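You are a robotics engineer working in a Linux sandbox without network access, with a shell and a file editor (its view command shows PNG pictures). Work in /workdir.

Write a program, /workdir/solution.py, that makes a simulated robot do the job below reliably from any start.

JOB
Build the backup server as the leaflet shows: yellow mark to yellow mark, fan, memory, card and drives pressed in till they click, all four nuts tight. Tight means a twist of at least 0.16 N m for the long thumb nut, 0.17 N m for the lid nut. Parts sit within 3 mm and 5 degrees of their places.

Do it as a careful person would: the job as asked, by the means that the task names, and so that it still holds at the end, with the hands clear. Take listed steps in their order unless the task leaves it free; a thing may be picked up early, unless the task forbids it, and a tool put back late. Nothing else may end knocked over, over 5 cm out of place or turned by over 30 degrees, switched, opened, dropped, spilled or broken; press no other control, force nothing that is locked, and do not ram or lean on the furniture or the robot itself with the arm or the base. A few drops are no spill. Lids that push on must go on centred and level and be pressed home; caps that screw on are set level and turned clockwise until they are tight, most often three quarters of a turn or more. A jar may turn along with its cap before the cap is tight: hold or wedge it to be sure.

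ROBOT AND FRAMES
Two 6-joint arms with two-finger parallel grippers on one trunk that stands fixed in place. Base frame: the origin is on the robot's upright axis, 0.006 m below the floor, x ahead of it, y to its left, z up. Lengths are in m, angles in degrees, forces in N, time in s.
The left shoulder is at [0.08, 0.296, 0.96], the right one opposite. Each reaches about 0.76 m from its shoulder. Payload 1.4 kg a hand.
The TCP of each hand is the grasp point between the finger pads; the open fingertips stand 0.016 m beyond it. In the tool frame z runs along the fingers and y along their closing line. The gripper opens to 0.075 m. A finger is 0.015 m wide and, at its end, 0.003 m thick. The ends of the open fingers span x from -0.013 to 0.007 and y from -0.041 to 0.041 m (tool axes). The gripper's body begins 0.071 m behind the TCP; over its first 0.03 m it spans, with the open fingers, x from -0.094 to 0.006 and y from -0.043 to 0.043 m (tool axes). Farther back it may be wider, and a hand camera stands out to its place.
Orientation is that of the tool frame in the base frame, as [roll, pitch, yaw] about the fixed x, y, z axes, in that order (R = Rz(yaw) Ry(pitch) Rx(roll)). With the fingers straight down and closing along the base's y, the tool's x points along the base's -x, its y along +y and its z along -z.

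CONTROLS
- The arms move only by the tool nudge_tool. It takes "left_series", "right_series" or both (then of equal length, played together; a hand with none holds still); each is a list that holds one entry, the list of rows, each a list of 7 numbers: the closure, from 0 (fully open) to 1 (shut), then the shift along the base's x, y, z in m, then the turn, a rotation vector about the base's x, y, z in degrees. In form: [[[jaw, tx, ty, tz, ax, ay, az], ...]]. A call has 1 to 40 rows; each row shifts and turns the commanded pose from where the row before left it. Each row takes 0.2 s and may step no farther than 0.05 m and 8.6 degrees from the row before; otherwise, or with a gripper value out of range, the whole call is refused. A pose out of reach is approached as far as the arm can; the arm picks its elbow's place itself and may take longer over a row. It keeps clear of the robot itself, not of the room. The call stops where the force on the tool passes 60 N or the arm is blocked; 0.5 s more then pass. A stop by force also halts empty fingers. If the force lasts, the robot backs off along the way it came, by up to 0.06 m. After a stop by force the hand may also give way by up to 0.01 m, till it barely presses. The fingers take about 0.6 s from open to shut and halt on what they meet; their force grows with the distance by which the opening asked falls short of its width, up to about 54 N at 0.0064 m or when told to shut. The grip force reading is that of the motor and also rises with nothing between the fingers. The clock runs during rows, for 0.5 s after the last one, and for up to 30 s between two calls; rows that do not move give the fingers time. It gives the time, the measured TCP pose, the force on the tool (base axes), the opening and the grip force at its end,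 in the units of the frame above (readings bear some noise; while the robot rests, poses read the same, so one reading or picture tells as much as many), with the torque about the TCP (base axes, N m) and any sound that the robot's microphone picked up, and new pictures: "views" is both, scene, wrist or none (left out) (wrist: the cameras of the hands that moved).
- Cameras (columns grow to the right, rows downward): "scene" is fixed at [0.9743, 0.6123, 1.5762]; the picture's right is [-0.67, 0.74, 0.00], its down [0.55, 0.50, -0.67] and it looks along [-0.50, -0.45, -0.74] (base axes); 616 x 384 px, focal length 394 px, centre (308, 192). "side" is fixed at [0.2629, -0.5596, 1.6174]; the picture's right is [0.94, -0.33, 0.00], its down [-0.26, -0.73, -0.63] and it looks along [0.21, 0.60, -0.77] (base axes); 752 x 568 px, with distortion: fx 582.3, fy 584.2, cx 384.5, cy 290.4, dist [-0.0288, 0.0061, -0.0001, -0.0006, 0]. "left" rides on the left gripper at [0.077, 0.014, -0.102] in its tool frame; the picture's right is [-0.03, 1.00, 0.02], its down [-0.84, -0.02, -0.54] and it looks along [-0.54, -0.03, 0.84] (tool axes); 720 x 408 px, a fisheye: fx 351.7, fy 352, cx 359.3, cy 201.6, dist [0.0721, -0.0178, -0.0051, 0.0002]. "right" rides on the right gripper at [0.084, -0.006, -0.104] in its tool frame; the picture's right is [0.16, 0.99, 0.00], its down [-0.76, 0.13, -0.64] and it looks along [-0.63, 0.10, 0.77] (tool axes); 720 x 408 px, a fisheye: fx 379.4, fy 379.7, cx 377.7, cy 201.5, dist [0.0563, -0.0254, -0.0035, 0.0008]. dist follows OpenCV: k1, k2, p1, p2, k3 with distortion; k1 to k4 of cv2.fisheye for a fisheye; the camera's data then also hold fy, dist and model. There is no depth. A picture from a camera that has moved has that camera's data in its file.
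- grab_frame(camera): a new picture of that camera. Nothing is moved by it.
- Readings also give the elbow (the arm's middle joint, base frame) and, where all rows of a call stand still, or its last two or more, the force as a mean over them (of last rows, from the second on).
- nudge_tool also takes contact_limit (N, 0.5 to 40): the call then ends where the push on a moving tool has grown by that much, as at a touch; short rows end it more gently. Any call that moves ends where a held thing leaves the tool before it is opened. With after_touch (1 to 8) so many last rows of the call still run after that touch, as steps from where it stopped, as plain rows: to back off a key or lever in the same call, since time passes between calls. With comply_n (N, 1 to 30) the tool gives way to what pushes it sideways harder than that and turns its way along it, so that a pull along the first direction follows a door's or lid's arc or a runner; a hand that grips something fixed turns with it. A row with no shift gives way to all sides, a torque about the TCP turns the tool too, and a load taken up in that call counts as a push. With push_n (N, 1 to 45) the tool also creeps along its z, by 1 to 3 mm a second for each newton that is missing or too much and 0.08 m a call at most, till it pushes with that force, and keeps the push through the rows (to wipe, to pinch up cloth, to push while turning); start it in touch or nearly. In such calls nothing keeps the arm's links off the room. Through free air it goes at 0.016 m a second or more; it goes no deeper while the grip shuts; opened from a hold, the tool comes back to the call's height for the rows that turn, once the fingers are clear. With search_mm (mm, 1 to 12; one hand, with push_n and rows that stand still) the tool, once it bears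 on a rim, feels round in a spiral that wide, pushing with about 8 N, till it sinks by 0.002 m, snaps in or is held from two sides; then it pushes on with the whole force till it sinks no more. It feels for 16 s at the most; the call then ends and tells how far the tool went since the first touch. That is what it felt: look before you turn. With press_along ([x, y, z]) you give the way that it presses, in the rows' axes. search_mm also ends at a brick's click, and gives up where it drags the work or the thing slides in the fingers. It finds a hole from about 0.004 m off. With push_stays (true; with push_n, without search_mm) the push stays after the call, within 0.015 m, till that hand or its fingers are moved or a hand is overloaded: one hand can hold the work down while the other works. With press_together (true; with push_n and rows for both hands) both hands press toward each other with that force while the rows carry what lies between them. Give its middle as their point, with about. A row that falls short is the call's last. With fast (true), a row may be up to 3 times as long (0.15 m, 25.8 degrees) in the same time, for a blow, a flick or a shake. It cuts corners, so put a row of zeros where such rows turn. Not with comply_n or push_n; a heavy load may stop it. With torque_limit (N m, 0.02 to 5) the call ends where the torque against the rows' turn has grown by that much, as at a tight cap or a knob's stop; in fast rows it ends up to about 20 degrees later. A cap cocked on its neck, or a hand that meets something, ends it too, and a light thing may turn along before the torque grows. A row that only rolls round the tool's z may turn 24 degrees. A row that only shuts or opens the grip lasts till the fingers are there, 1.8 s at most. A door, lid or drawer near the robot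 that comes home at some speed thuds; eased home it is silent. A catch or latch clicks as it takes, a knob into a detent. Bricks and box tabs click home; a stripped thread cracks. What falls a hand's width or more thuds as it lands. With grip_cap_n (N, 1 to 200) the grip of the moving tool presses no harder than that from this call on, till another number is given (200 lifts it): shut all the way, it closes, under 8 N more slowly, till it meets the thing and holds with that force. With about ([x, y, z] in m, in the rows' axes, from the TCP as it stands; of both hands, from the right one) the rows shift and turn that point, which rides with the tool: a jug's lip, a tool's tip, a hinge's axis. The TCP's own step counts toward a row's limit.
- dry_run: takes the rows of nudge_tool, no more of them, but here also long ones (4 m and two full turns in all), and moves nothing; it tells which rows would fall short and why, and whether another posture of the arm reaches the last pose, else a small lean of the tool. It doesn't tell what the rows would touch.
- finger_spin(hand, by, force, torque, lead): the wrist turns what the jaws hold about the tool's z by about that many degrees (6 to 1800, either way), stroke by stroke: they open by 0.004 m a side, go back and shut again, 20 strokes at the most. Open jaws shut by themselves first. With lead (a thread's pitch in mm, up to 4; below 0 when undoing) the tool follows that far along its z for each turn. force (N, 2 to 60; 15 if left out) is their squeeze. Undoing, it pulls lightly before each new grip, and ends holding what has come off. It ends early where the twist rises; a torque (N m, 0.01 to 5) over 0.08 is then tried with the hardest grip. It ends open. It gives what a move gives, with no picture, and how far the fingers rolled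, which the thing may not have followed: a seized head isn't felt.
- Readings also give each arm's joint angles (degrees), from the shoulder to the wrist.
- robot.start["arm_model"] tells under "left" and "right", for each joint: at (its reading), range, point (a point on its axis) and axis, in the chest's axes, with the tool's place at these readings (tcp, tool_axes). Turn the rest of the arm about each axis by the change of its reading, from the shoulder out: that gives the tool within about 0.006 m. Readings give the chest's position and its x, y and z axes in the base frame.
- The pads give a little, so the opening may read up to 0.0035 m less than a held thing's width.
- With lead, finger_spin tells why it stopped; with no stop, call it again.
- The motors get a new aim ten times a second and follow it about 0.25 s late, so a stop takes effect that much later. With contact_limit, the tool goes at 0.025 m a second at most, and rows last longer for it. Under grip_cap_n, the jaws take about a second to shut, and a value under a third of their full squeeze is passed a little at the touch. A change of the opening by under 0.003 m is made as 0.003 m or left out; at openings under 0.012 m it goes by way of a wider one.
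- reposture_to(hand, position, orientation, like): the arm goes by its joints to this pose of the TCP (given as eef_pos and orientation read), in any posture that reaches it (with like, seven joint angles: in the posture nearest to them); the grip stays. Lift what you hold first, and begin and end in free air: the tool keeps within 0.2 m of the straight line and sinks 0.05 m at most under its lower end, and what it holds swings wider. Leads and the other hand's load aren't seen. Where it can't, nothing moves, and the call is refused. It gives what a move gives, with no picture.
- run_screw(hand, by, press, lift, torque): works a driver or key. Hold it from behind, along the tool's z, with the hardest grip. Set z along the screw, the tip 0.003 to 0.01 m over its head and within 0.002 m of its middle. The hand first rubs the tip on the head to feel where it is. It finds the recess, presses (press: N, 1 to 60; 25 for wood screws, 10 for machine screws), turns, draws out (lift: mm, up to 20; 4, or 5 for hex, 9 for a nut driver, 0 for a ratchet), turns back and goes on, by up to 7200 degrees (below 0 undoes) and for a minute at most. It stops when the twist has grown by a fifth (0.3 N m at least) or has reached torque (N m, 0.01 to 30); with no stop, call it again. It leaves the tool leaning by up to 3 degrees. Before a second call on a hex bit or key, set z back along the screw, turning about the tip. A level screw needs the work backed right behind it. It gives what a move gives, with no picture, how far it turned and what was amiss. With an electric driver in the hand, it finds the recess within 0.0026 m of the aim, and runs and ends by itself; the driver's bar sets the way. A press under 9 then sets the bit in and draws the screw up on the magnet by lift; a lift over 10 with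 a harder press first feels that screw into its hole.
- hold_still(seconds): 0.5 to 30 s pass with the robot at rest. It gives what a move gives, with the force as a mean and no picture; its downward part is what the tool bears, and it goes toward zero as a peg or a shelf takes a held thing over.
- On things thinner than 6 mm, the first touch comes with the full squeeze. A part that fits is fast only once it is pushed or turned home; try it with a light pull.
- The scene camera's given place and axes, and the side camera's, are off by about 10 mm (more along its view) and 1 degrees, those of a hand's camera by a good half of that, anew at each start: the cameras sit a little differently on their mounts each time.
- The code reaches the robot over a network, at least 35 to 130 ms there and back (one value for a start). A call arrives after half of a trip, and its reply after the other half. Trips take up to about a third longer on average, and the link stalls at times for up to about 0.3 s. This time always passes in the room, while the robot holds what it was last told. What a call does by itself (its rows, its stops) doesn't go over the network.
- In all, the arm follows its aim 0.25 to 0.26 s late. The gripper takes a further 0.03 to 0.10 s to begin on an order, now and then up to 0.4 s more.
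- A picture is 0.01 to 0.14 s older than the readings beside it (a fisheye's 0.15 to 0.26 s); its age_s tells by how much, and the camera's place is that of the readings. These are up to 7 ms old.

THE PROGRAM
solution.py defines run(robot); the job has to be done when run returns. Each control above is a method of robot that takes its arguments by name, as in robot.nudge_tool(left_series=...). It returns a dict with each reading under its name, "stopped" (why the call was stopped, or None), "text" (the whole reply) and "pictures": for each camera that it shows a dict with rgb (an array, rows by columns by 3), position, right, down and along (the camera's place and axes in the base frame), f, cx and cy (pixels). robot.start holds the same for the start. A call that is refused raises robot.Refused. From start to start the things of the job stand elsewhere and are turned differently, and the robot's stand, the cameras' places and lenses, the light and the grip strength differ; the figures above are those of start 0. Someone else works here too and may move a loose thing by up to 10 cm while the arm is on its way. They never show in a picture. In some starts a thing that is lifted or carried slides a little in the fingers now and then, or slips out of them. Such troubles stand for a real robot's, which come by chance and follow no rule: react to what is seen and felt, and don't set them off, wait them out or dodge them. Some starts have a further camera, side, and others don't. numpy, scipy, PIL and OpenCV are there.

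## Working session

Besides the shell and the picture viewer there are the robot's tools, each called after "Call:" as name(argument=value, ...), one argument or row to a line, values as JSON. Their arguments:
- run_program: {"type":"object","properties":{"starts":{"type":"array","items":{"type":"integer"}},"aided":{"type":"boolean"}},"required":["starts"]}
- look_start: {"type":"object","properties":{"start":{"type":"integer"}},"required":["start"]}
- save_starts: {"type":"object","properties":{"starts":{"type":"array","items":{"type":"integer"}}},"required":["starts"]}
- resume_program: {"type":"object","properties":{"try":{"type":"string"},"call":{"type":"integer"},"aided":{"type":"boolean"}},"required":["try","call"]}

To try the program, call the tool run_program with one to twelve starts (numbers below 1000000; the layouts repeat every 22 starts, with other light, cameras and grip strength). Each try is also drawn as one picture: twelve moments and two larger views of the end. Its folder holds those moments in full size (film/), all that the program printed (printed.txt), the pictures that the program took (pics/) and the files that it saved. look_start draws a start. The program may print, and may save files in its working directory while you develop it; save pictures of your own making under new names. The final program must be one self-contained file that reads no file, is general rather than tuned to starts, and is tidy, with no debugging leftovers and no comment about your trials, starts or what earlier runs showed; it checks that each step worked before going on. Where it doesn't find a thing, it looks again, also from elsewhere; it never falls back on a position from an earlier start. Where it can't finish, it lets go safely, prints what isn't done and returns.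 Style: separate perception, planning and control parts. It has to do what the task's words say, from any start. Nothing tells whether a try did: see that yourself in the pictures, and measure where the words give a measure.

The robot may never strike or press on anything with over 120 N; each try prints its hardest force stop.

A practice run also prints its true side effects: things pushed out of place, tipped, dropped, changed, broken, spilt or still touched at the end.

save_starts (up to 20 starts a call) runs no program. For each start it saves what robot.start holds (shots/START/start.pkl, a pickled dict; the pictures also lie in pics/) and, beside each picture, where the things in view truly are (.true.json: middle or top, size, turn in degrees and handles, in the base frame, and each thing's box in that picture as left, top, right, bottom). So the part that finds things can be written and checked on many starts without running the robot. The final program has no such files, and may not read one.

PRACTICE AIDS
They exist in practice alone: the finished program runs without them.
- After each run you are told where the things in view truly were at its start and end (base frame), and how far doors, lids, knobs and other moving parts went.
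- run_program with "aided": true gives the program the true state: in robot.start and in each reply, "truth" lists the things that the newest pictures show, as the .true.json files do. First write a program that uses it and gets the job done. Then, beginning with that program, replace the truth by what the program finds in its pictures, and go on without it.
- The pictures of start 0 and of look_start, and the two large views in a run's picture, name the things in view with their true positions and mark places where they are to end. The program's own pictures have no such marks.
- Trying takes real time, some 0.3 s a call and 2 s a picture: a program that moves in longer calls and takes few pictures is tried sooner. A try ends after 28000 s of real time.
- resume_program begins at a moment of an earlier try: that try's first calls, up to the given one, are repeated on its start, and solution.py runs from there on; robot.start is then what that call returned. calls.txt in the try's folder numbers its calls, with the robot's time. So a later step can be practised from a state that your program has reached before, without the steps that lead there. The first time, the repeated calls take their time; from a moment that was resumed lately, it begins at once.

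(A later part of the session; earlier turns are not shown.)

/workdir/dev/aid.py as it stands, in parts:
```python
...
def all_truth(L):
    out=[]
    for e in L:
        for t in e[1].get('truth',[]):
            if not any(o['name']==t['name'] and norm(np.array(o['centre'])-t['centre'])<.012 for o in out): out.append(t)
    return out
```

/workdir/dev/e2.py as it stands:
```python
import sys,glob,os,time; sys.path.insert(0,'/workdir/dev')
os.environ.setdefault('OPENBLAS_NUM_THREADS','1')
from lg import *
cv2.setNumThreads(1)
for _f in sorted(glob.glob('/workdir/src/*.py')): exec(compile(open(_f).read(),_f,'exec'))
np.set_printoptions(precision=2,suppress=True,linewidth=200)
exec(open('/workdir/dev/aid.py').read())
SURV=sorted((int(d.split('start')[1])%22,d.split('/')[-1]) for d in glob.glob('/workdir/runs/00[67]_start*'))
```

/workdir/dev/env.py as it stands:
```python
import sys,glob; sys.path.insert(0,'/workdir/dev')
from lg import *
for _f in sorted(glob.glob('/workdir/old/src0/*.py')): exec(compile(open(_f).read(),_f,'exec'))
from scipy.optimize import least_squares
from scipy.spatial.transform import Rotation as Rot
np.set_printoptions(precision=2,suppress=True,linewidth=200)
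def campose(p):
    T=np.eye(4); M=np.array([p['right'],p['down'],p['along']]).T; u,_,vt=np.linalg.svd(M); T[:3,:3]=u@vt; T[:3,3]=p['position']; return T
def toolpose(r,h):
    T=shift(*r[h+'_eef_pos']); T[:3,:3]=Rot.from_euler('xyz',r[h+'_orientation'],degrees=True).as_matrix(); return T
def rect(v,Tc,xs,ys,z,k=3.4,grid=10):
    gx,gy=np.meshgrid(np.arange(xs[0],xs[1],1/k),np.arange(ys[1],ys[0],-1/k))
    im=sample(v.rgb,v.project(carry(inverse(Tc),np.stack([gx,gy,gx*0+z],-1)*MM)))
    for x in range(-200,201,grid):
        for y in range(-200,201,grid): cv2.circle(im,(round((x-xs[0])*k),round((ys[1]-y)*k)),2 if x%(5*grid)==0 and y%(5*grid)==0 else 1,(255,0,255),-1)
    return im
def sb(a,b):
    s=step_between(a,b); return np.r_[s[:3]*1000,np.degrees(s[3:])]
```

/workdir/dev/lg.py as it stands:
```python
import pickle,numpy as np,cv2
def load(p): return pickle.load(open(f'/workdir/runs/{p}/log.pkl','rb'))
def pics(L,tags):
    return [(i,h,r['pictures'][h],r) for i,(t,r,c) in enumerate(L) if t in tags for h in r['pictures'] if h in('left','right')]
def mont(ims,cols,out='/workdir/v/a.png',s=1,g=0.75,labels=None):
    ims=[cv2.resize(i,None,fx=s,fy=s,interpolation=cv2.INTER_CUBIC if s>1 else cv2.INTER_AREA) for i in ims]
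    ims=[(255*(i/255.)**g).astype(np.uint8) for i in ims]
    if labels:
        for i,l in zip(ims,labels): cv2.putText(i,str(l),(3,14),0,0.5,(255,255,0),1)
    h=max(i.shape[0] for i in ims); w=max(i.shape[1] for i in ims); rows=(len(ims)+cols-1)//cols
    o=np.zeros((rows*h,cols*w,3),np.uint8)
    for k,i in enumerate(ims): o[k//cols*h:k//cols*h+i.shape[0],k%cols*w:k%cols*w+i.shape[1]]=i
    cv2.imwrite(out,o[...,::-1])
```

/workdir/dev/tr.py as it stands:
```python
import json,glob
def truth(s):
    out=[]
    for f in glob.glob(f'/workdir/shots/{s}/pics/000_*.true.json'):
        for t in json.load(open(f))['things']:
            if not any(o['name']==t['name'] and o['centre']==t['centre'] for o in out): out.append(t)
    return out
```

View /workdir/v/a.png

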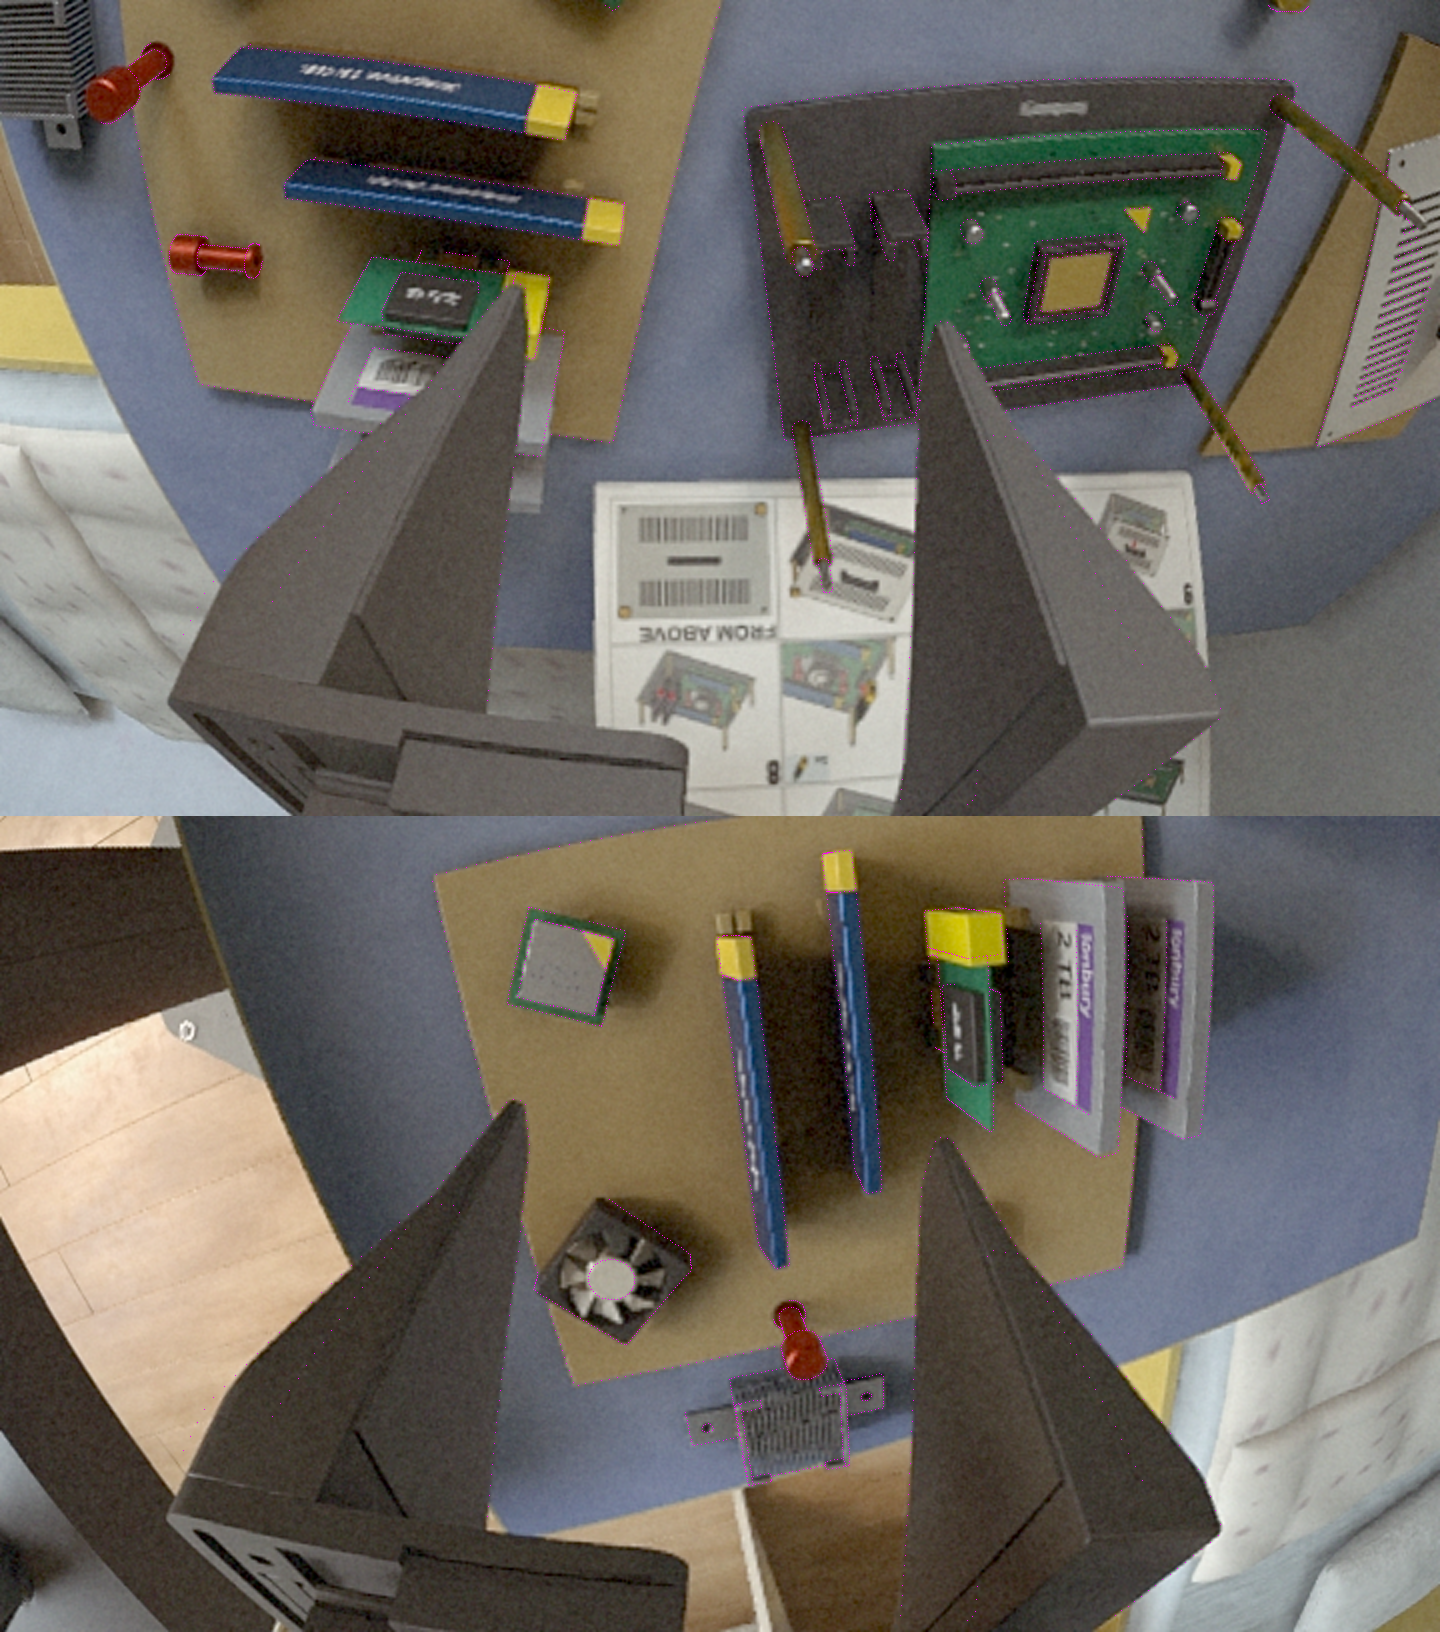

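```bash
cd /workdir; ls runs; cat runs/005*/say.txt | cut -c1-200 | head -60; cat dev/top.py
```

```text
003_start0
004_start12
004_start34
004_start56
005_start0
005_start1
005_start12
006_start22
006_start23
006_start24
006_start25
006_start26
006_start27
006_start28
006_start29
006_start30
006_start31
006_start32
007_start33
007_start35
007_start36
007_start37
007_start38
007_start39
007_start40
007_start41
007_start42
007_start43
007_start78
1 0 right t 2.3 err mm [-1.6 -0.5  1.7] deg [0.2 0.2 0.1] F [-9.9, -3.8, -2.5] q [13.3, 36.3, 0.0, 78.5, 60.5, 90.9, 13.1] w 0.0749 None real 1.4
2 step01 right t 3.1 err mm [-0.6 -0.6  1.7] deg [0.2 0.  0.1] F [-2.8, -0.9, 0.4] q [13.3, 36.4, 0.0, 78.2, 60.5, 90.9, 13.1] w 0.0749 None real 0.5
3 step01 right t 3.9 err mm [-0.6 -0.7  1.2] deg [0.2 0.1 0. ] F [-3.2, -0.6, -0.4] q [13.2, 36.6, 0.0, 78.1, 60.5, 90.9, 13.1] w 0.0749 None real 0.4
4 step01 right t 4.6 err mm [-0.5 -0.3  1.2] deg [0.2 0.  0.1] F [-5.2, -1.5, -1.0] q [13.2, 36.7, 0.0, 77.8, 60.5, 90.9, 13.1] w 0.0749 None real 0.4
5 step01 right t 5.4 err mm [-0.5 -0.2  1.4] deg [ 0.3 -0.1  0. ] F [-3.0, -1.6, -0.5] q [13.2, 36.8, 0.0, 77.7, 60.5, 90.9, 13.2] w 0.0749 None real 0.4
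6 step01 right t 6.2 err mm [ 0.4 -0.2  1.2] deg [ 0.3 -0.1  0. ] F [-2.8, -1.3, -0.4] q [13.2, 37.0, 0.0, 77.3, 60.7, 90.9, 13.1] w 0.0749 None real 0.7
7 step01 right t 7.0 err mm [-0.1 -0.2  1.3] deg [ 0.3 -0.1  0. ] F [-2.7, -1.1, -0.1] q [13.2, 37.0, 0.0, 77.3, 60.7, 90.9, 13.1] w 0.0749 None real 0.5
8 step01 right t 7.8 err mm [0.4 0.1 1.1] deg [ 0.3 -0.1  0. ] F [-2.9, -1.1, -0.3] q [13.2, 37.3, 0.0, 76.9, 60.8, 90.9, 13.1] w 0.0749 None real 0.5
9 step01 right t 8.6 err mm [-0.1  0.1  1.2] deg [ 0.3 -0.1  0. ] F [-3.6, -0.8, 0.1] q [13.2, 37.3, 0.0, 76.9, 60.8, 90.9, 13.1] w 0.0749 None real 0.4
10 step01 right t 9.3 err mm [0.8 0.2 1. ] deg [ 0.3 -0.1  0. ] F [-3.1, -0.6, -0.4] q [13.2, 37.6, 0.0, 76.4, 61.0, 90.9, 13.1] w 0.0749 None real 0.5
11 step01 right t 10.1 err mm [0.3 0.2 1. ] deg [ 0.3 -0.1  0. ] F [-1.9, -1.0, -0.5] q [13.2, 37.6, 0.0, 76.4, 61.0, 90.9, 13.1] w 0.0749 None real 0.4
12 step0-1 right t 10.9 err mm [0.8 0.2 1. ] deg [ 0.3 -0.1  0. ] F [-3.5, -1.3, -0.3] q [13.2, 37.6, 0.0, 76.4, 61.0, 90.9, 13.1] w 0.0749 None real 0.5
13 step0-1 right t 11.7 err mm [1.4 0.1 1.1] deg [ 0.3 -0.1  0. ] F [0.1, -0.2, -0.7] q [13.2, 37.6, 0.0, 76.4, 61.0, 90.9, 13.1] w 0.0749 None real 0.6
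14 step0-1 right t 12.4 err mm [1.9 0.1 1.1] deg [ 0.3 -0.1  0. ] F [1.1, -0.1, 0.5] q [13.2, 37.6, 0.0, 76.4, 61.0, 90.9, 13.1] w 0.0749 None real 0.5
15 step0-1 right t 13.2 err mm [2.2 0.5 1. ] deg [ 0.3 -0.1  0. ] F [1.6, 0.3, 0.9] q [13.2, 37.6, 0.0, 76.4, 61.0, 90.9, 13.2] w 0.0749 None real 0.5
16 step0-1 right t 14.0 err mm [ 0.6  0.1 -0.4] deg [0.2 0.3 0. ] F [3.1, 0.9, -0.2] q [13.2, 37.6, 0.0, 76.8, 61.0, 90.9, 13.2] w 0.0749 None real 0.5
17 step0-1 right t 14.8 err mm [ 1.1  0.1 -0.4] deg [0.2 0.3 0. ] F [2.4, 0.3, 1.0] q [13.2, 37.6, 0.0, 76.8, 61.0, 90.9, 13.2] w 0.0749 None real 0.5
18 step0-1 right t 15.6 err mm [-0.2 -0.2 -2.1] deg [0.1 0.5 0. ] F [4.0, 0.3, 0.4] q [13.3, 37.5, 0.0, 77.4, 60.8, 90.9, 13.2] w 0.0749 None real 0.5
19 step0-1 right t 16.3 err mm [ 0.3 -0.2 -2.1] deg [0.1 0.5 0. ] F [3.1, 0.0, 0.4] q [13.3, 37.5, 0.0, 77.4, 60.8, 90.9, 13.2] w 0.0749 None real 0.5
20 step0-1 right t 17.1 err mm [ 0.3 -0.2 -2. ] deg [0.1 0.6 0. ] F [3.4, -0.1, 0.1] q [13.3, 37.4, 0.0, 77.5, 60.8, 90.9, 13.2] w 0.0749 None real 0.7
21 step0-1 right t 17.9 err mm [ 0.3 -0.4 -2. ] deg [0.1 0.6 0. ] F [2.5, -0.1, -0.1] q [13.2, 37.3, 0.0, 77.7, 60.7, 90.9, 13.2] w 0.0749 None real 0.5
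22 step11 right t 18.7 err mm [ 0.4 -0.8 -2. ] deg [0.1 0.6 0. ] F [1.7, -0.3, -0.2] q [13.3, 37.3, 0.0, 77.7, 60.7, 90.9, 13.2] w 0.0749 None real 0.5
23 step11 right t 19.5 err mm [ 0.4 -1.3 -2. ] deg [0.1 0.6 0. ] F [2.0, 1.0, 0.1] q [13.3, 37.3, 0.0, 77.7, 60.7, 90.9, 13.2] w 0.0749 None real 0.5
24 step11 right t 20.2 err mm [-0.1 -1.  -2. ] deg [0.1 0.6 0. ] F [-2.5, -1.8, 0.6] q [13.4, 37.2, 0.0, 77.8, 60.7, 90.9, 13.4] w 0.0749 None real 0.5
25 step11 right t 21.0 err mm [ 0.  -1.5 -2. ] deg [0.1 0.6 0. ] F [2.0, -1.0, 0.2] q [13.4, 37.2, 0.0, 77.8, 60.7, 90.9, 13.4] w 0.0749 None real 0.4
26 step11 right t 21.8 err mm [-0.3 -1.2 -2. ] deg [0.1 0.6 0. ] F [1.7, -0.7, -0.8] q [13.5, 37.2, 0.0, 77.8, 60.7, 90.9, 13.5] w 0.0749 None real 0.4
27 step11 right t 22.6 err mm [-0.3 -1.8 -1.9] deg [0.1 0.6 0. ] F [0.2, -0.3, -0.2] q [13.5, 37.2, 0.0, 77.8, 60.7, 90.9, 13.4] w 0.0749 None real 0.7
28 step11 right t 23.4 err mm [-0.7 -0.4 -1.7] deg [0.1 0.6 0.1] F [0.4, 0.4, -0.2] q [13.7, 37.2, 0.0, 77.8, 60.7, 90.9, 13.6] w 0.0749 None real 0.5
29 step11 right t 24.2 err mm [-0.7 -0.9 -1.7] deg [0.1 0.6 0.1] F [0.6, -0.5, -0.2] q [13.7, 37.2, 0.0, 77.8, 60.7, 90.9, 13.6] w 0.0749 None real 0.5
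30 step11 right t 24.9 err mm [-0.8 -0.8 -1.8] deg [0.2 0.6 0.1] F [-0.7, -0.8, -0.3] q [13.8, 37.2, 0.0, 77.8, 60.7, 90.9, 13.7] w 0.0749 None real 0.5
31 step11 right t 25.7 err mm [-0.8 -1.3 -1.8] deg [0.2 0.6 0.1] F [-0.5, -1.2, -0.6] q [13.8, 37.2, 0.0, 77.8, 60.7, 90.9, 13.7] w 0.0749 None real 0.5
32 step1-1 right t 26.5 err mm [-0.8 -0.8 -1.8] deg [0.2 0.6 0.1] F [-0.7, -0.2, -0.6] q [13.8, 37.2, 0.0, 77.8, 60.7, 90.9, 13.7] w 0.0749 None real 0.4
33 step1-1 right t 27.3 err mm [-0.7 -0.5 -1.8] deg [0.2 0.6 0.1] F [0.8, 0.4, 0.2] q [13.8, 37.2, 0.0, 77.8, 60.7, 90.9, 13.7] w 0.0749 None real 0.5
34 step1-1 right t 28.1 err mm [-0.7  0.  -1.8] deg [0.2 0.6 0. ] F [0.4, -0.8, -1.3] q [13.8, 37.2, 0.0, 77.8, 60.7, 90.9, 13.7] w 0.0749 None real 0.7
35 step1-1 right t 28.9 err mm [-0.6  0.3 -1.7] deg [0.2 0.5 0. ] F [-1.0, -0.3, -0.4] q [13.8, 37.2, 0.0, 77.8, 60.7, 90.9, 13.7] w 0.0749 None real 0.4
36 step1-1 right t 29.6 err mm [-0.8  0.1 -1.9] deg [0.2 0.6 0. ] F [2.2, -0.5, -0.3] q [13.7, 37.2, 0.0, 77.8, 60.7, 90.9, 13.7] w 0.0749 None real 0.5
37 step1-1 right t 30.4 err mm [-0.8  0.6 -1.9] deg [ 0.2  0.6 -0.1] F [0.5, 1.1, -0.4] q [13.7, 37.2, 0.0, 77.8, 60.7, 90.9, 13.7] w 0.0749 None real 0.4
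38 step1-1 right t 31.2 err mm [-0.7  0.8 -1.9] deg [ 0.2  0.6 -0.1] F [0.9, 0.6, -0.4] q [13.6, 37.2, 0.0, 77.8, 60.7, 90.9, 13.7] w 0.0749 None real 0.4
39 step1-1 right t 32.0 err mm [-0.7  1.3 -1.9] deg [ 0.2  0.6 -0.1] F [1.0, 1.3, 0.2] q [13.6, 37.2, 0.0, 77.8, 60.7, 90.9, 13.7] w 0.0749 None real 0.4
40 step1-1 right t 32.8 err mm [-0.4  1.6 -1.9] deg [ 0.1  0.6 -0.1] F [1.4, 0.0, -1.1] q [13.5, 37.2, 0.0, 77.8, 60.7, 90.9, 13.6] w 0.0749 None real 0.5
41 step1-1 right t 33.5 err mm [-0.4  2.1 -1.9] deg [ 0.1  0.6 -0.1] F [2.2, 1.2, -0.3] q [13.6, 37.2, 0.0, 77.8, 60.7, 90.9, 13.6] w 0.0749 None real 0.9
42 step21 right t 34.3 err mm [-0.4  2.1 -2.4] deg [ 0.1  0.6 -0.1] F [0.9, 1.0, -0.5] q [13.6, 37.2, 0.0, 77.8, 60.7, 90.9, 13.6] w 0.0749 None real 0.5
43 step21 right t 35.1 err mm [-0.5  2.1 -2.8] deg [ 0.1  0.6 -0.1] F [0.0, 0.8, -0.3] q [13.6, 37.2, 0.0, 77.8, 60.7, 90.9, 13.6] w 0.0749 None real 0.5
44 step21 right t 35.9 err mm [-0.5  2.1 -3.3] deg [ 0.1  0.6 -0.1] F [0.8, 0.8, -0.7] q [13.6, 37.2, 0.0, 77.8, 60.7, 90.9, 13.6] w 0.0749 None real 0.4
45 step21 right t 36.7 err mm [-0.5  2.1 -3.5] deg [0.1 0.6 0. ] F [-4.4, -1.7, 0.0] q [13.6, 37.2, 0.0, 77.8, 60.7, 90.9, 13.5] w 0.0749 None real 0.5
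46 step21 right t 37.5 err mm [-0.6  1.2 -3.6] deg [ 0.1  0.6 -0.1] F [-1.0, -0.2, -1.3] q [13.5, 37.1, 0.0, 77.7, 60.9, 90.9, 13.5] w 0.0749 None real 0.5
47 step21 right t 38.2 err mm [-0.6  1.2 -4.1] deg [ 0.1  0.6 -0.1] F [0.3, 0.9, 0.0] q [13.5, 37.1, 0.0, 77.7, 60.8, 90.9, 13.5] w 0.0749 None real 0.6
48 step21 right t 39.0 err mm [-1.3  1.1 -3.7] deg [ 0.1  0.7 -0.1] F [0.5, 1.2, -1.3] q [13.5, 37.0, 0.0, 77.7, 61.0, 90.9, 13.5] w 0.0749 None real 0.9
49 step21 right t 39.8 err mm [-1.3  1.1 -4.3] deg [ 0.1  0.7 -0.1] F [-0.2, 0.4, -0.6] q [13.5, 37.0, 0.0, 77.7, 61.0, 90.9, 13.5] w 0.0749 None real 0.5
50 step21 right t 40.6 err mm [-0.8  1.1 -3.9] deg [ 0.1  0.6 -0.1] F [-0.9, -0.5, -1.2] q [13.5, 37.0, 0.0, 77.5, 61.2, 90.9, 13.5] w 0.0749 None real 0.6
51 step21 right t 41.5 err mm [-0.8  1.1 -4.4] deg [ 0.1  0.6 -0.1] F [-0.2, -0.4, -0.6] q [13.5, 37.0, 0.0, 77.5, 61.2, 90.9, 13.5] w 0.0749 None real 0.7
52 step2-1 right t 42.3 err mm [-0.8  1.1 -3.9] deg [ 0.1  0.6 -0.1] F [-0.1, -0.1, -1.5] q [13.5, 37.0, 0.0, 77.5, 61.2, 90.9, 13.5] w 0.0749 None real 0.5
53 step2-1 right t 43.1 err mm [-0.8  1.1 -3.4] deg [ 0.1  0.6 -0.1] F [-1.7, -0.1, -1.4] q [13.5, 37.0, 0.0, 77.5, 61.2, 90.9, 13.5] w 0.0749 None real 0.5
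54 step2-1 right t 43.9 err mm [-0.7  1.  -2.9] deg [ 0.1  0.6 -0.1] F [0.0, 0.6, -0.1] q [13.5, 37.0, 0.0, 77.5, 61.2, 90.9, 13.5] w 0.0749 None real 0.5
55 step2-1 right t 44.7 err mm [-0.5  1.  -2.5] deg [ 0.1  0.6 -0.1] F [1.1, 1.0, -0.4] q [13.5, 37.0, 0.0, 77.5, 61.1, 90.9, 13.5] w 0.0749 None real 0.8
56 step2-1 right t 45.5 err mm [-0.5  0.9 -2. ] deg [ 0.1  0.6 -0.1] F [2.3, 0.1, -0.7] q [13.5, 37.0, 0.0, 77.5, 61.2, 90.9, 13.5] w 0.0749 None real 0.5
57 step2-1 right t 46.2 err mm [-0.2  1.1 -1.8] deg [ 0.2  0.5 -0.1] F [2.6, 0.4, 0.2] q [13.5, 37.1, 0.0, 77.5, 61.0, 90.9, 13.5] w 0.0749 None real 0.5
58 step2-1 right t 47.0 err mm [-0.2  1.1 -1.3] deg [ 0.2  0.5 -0.1] F [1.9, 0.3, 0.1] q [13.5, 37.0, 0.0, 77.5, 61.0, 90.9, 13.5] w 0.0749 None real 0.5
59 step2-1 right t 47.8 err mm [-0.2  1.1 -0.8] deg [ 0.2  0.5 -0.1] F [1.8, 1.2, 1.2] q [13.5, 37.0, 0.0, 77.5, 61.0, 90.9, 13.5] w 0.0749 None real 0.5
60 step2-1 right t 48.7 err mm [ 0.2  2.2 -0.2] deg [0.2 0.3 0. ] F [8.5, 2.1, 0.7] q [13.6, 37.0, 0.0, 77.6, 60.8, 90.9, 13.5] w 0.0749 None real 0.5
from env import *
from tr import truth
COL={'server frame':(0,0,0),'processor':(0,160,0),'heat sink':(120,120,120),'long thumb nut':(255,0,0),'processor fan':(0,0,0),'memory module':(0,0,255),'network card':(0,200,0),'backup drive':(150,0,200),'server lid':(160,160,160),'lid nut':(200,150,0),'lid board':(200,140,80),'server parts board':(200,140,80),'server leaflet':(0,180,180)}
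def draw(T,k=330):
    im=np.full((int(.95*k),int(1.3*k),3),255,np.uint8); px=lambda p:(int((.72-p[1])*k),int((1.0-p[0])*k))
    for y in(.3,-.3):
        for r in(.487,.555,.64): cv2.circle(im,px((.06,y)),int(r*k),(225,225,225),1)
    for t in T:
        if t['name'] not in COL: continue
        Q=shift(*t['centre'])@turn(Z,t['yaw']); a,b=np.array(t['size'][:2])/2
        cv2.polylines(im,[np.array([px(p) for p in carry(Q,[[a,b,0],[-a,b,0],[-a,-b,0],[a,-b,0]])])],True,COL[t['name']],2 if t['tilt']>45 else 1)
        if t['name']=='server frame': cv2.line(im,px(carry(Q,[a*.78,.05,0])),px(carry(Q,[a*.78,-.05,0])),(150,0,200),2)
    return im
if __name__=='__main__':
    ims=[draw(truth(s)) for s in range(22)]
    for s,im in enumerate(ims): cv2.putText(im,str(s),(5,25),0,.8,(0,0,0),2); im[0]=0; im[:,0]=0
    mont(ims,4,g=1)
```

```bash
cd /workdir/dev; cat > /tmp/l.py <<'E'
from e2 import *
for lay,run in SURV:
    T=all_truth(load(run)); g=lambda n:[t for t in T if t['name']==n]
    f=g('server frame')[0]; b=g('server parts board')[0]; l=g('lid board')[0]
    print(lay,'frame',np.round(f['centre'][:2],2),round(f['yaw']),'board',np.round(b['centre'][:2],2),round(b['yaw']),'lb',np.round(l['centre'][:2],2),round(l['yaw']),'tn',[round(t['tilt']) for t in g('long thumb nut')],'ln',*[np.round(t['centre'][:2],2) for t in g('lid nut')])
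E
PYTHONPATH=. python /tmp/l.py
```

```text
Traceback (most recent call last):
  File "/tmp/l.py", line 1, in <module>
    from e2 import *
  File "/workdir/dev/e2.py", line 3, in <module>
    from lg import *
  File "/workdir/dev/lg.py", line 1, in <module>
    import pickle,numpy as np,cv2
ModuleNotFoundError: No module named 'cv2'
```

```bash
cd /workdir/dev; echo $PYTHONPATH; cp /tmp/l.py l.py; python l.py; rm ../v/a.png; python top.py
```

```text
0 frame [0.53 0.16] -67 board [ 0.52 -0.13] -74 lb [0.48 0.43] -81 tn [0, 88] ln [0.32 0.5 ] [0.39 0.07]
1 frame [ 0.59 -0.01] -92 board [ 0.49 -0.29] -92 lb [0.55 0.28] -91 tn [88, 0] ln [0.44 0.08] [0.41 0.41]
2 frame [ 0.59 -0.07] 138 board [ 0.4  -0.29] -128 lb [0.74 0.18] -135 tn [88, 88] ln [0.49 0.14] [ 0.39 -0.01]
3 frame [0.54 0.06] -68 board [ 0.5  -0.22] -91 lb [0.5  0.35] -84 tn [0, 88] ln [0.3  0.35] [0.32 0.15]
4 frame [0.56 0.07] -71 board [ 0.55 -0.23] -94 lb [0.5  0.36] -78 tn [0, 88] ln [0.38 0.12] [0.34 0.07]
5 frame [0.52 0.13] -19 board [ 0.51 -0.18] -101 lb [0.55 0.38] -107 tn [88, 88] ln [0.36 0.3 ] [0.36 0.25]
6 frame [0.43 0.16] -9 board [ 0.45 -0.17] -100 lb [0.51 0.42] -87 tn [0, 88] ln [0.37 0.5 ] [0.31 0.39]
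7 frame [ 0.57 -0.03] -96 board [ 0.48 -0.34] -89 lb [0.51 0.26] -102 tn [88, 88] ln [0.34 0.3 ] [0.38 0.01]
8 frame [0.57 0.03] 92 board [ 0.51 -0.26] -97 lb [0.5 0.3] -90 tn [0, 0] ln [0.41 0.1 ] [ 0.42 -0.06]
9 frame [ 0.55 -0.02] 95 board [ 0.5  -0.28] -83 lb [0.52 0.28] -96 tn [0, 0] ln [0.46 0.12] [0.41 0.13]
10 frame [0.52 0.06] 24 board [ 0.54 -0.22] -91 lb [0.54 0.34] -88 tn [88, 88] ln [0.34 0.15] [0.39 0.37]
11 frame [ 0.54 -0.  ] -84 board [ 0.51 -0.27] -93 lb [0.55 0.26] -82 tn [0, 0] ln [0.36 0.14] [0.36 0.27]
12 frame [0.43 0.16] 169 board [ 0.44 -0.14] -80 lb [0.46 0.44] -106 tn [0, 0] ln [0.3  0.56] [0.26 0.16]
13 frame [ 0.53 -0.  ] -85 board [ 0.48 -0.3 ] -95 lb [0.5 0.3] -92 tn [0, 88] ln [0.39 0.06] [0.29 0.28]
14 frame [ 0.51 -0.17] 135 board [ 0.34 -0.36] -140 lb [0.72 0.06] -130 tn [88, 0] ln [0.5  0.02] [0.79 0.22]
15 frame [0.53 0.  ] -84 board [ 0.51 -0.31] -86 lb [0.46 0.27] -82 tn [0, 0] ln [0.34 0.08] [0.32 0.31]
16 frame [0.57 0.03] 9 board [ 0.51 -0.27] -94 lb [0.6 0.3] -85 tn [0, 0] ln [0.39 0.1 ] [0.37 0.04]
17 frame [ 0.6  -0.07] -86 board [ 0.5  -0.38] -86 lb [0.56 0.22] -74 tn [88, 88] ln [0.4  0.23] [ 0.37 -0.08]
18 frame [0.54 0.02] -78 board [ 0.52 -0.29] -95 lb [0.53 0.33] -93 tn [88, 88] ln [0.38 0.12] [0.34 0.06]
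19 frame [ 0.61 -0.05] 99 board [ 0.56 -0.35] -99 lb [0.56 0.23] -71 tn [88, 0] ln [ 0.42 -0.01] [0.41 0.08]
20 frame [0.5  0.17] 179 board [ 0.48 -0.12] -85 lb [0.52 0.44] -99 tn [0, 88] ln [0.39 0.47] [0.36 0.42]
21 frame [0.55 0.07] -93 board [ 0.49 -0.22] -93 lb [0.53 0.34] -96 tn [88, 88] ln [0.52 0.49] [0.4  0.13]
```

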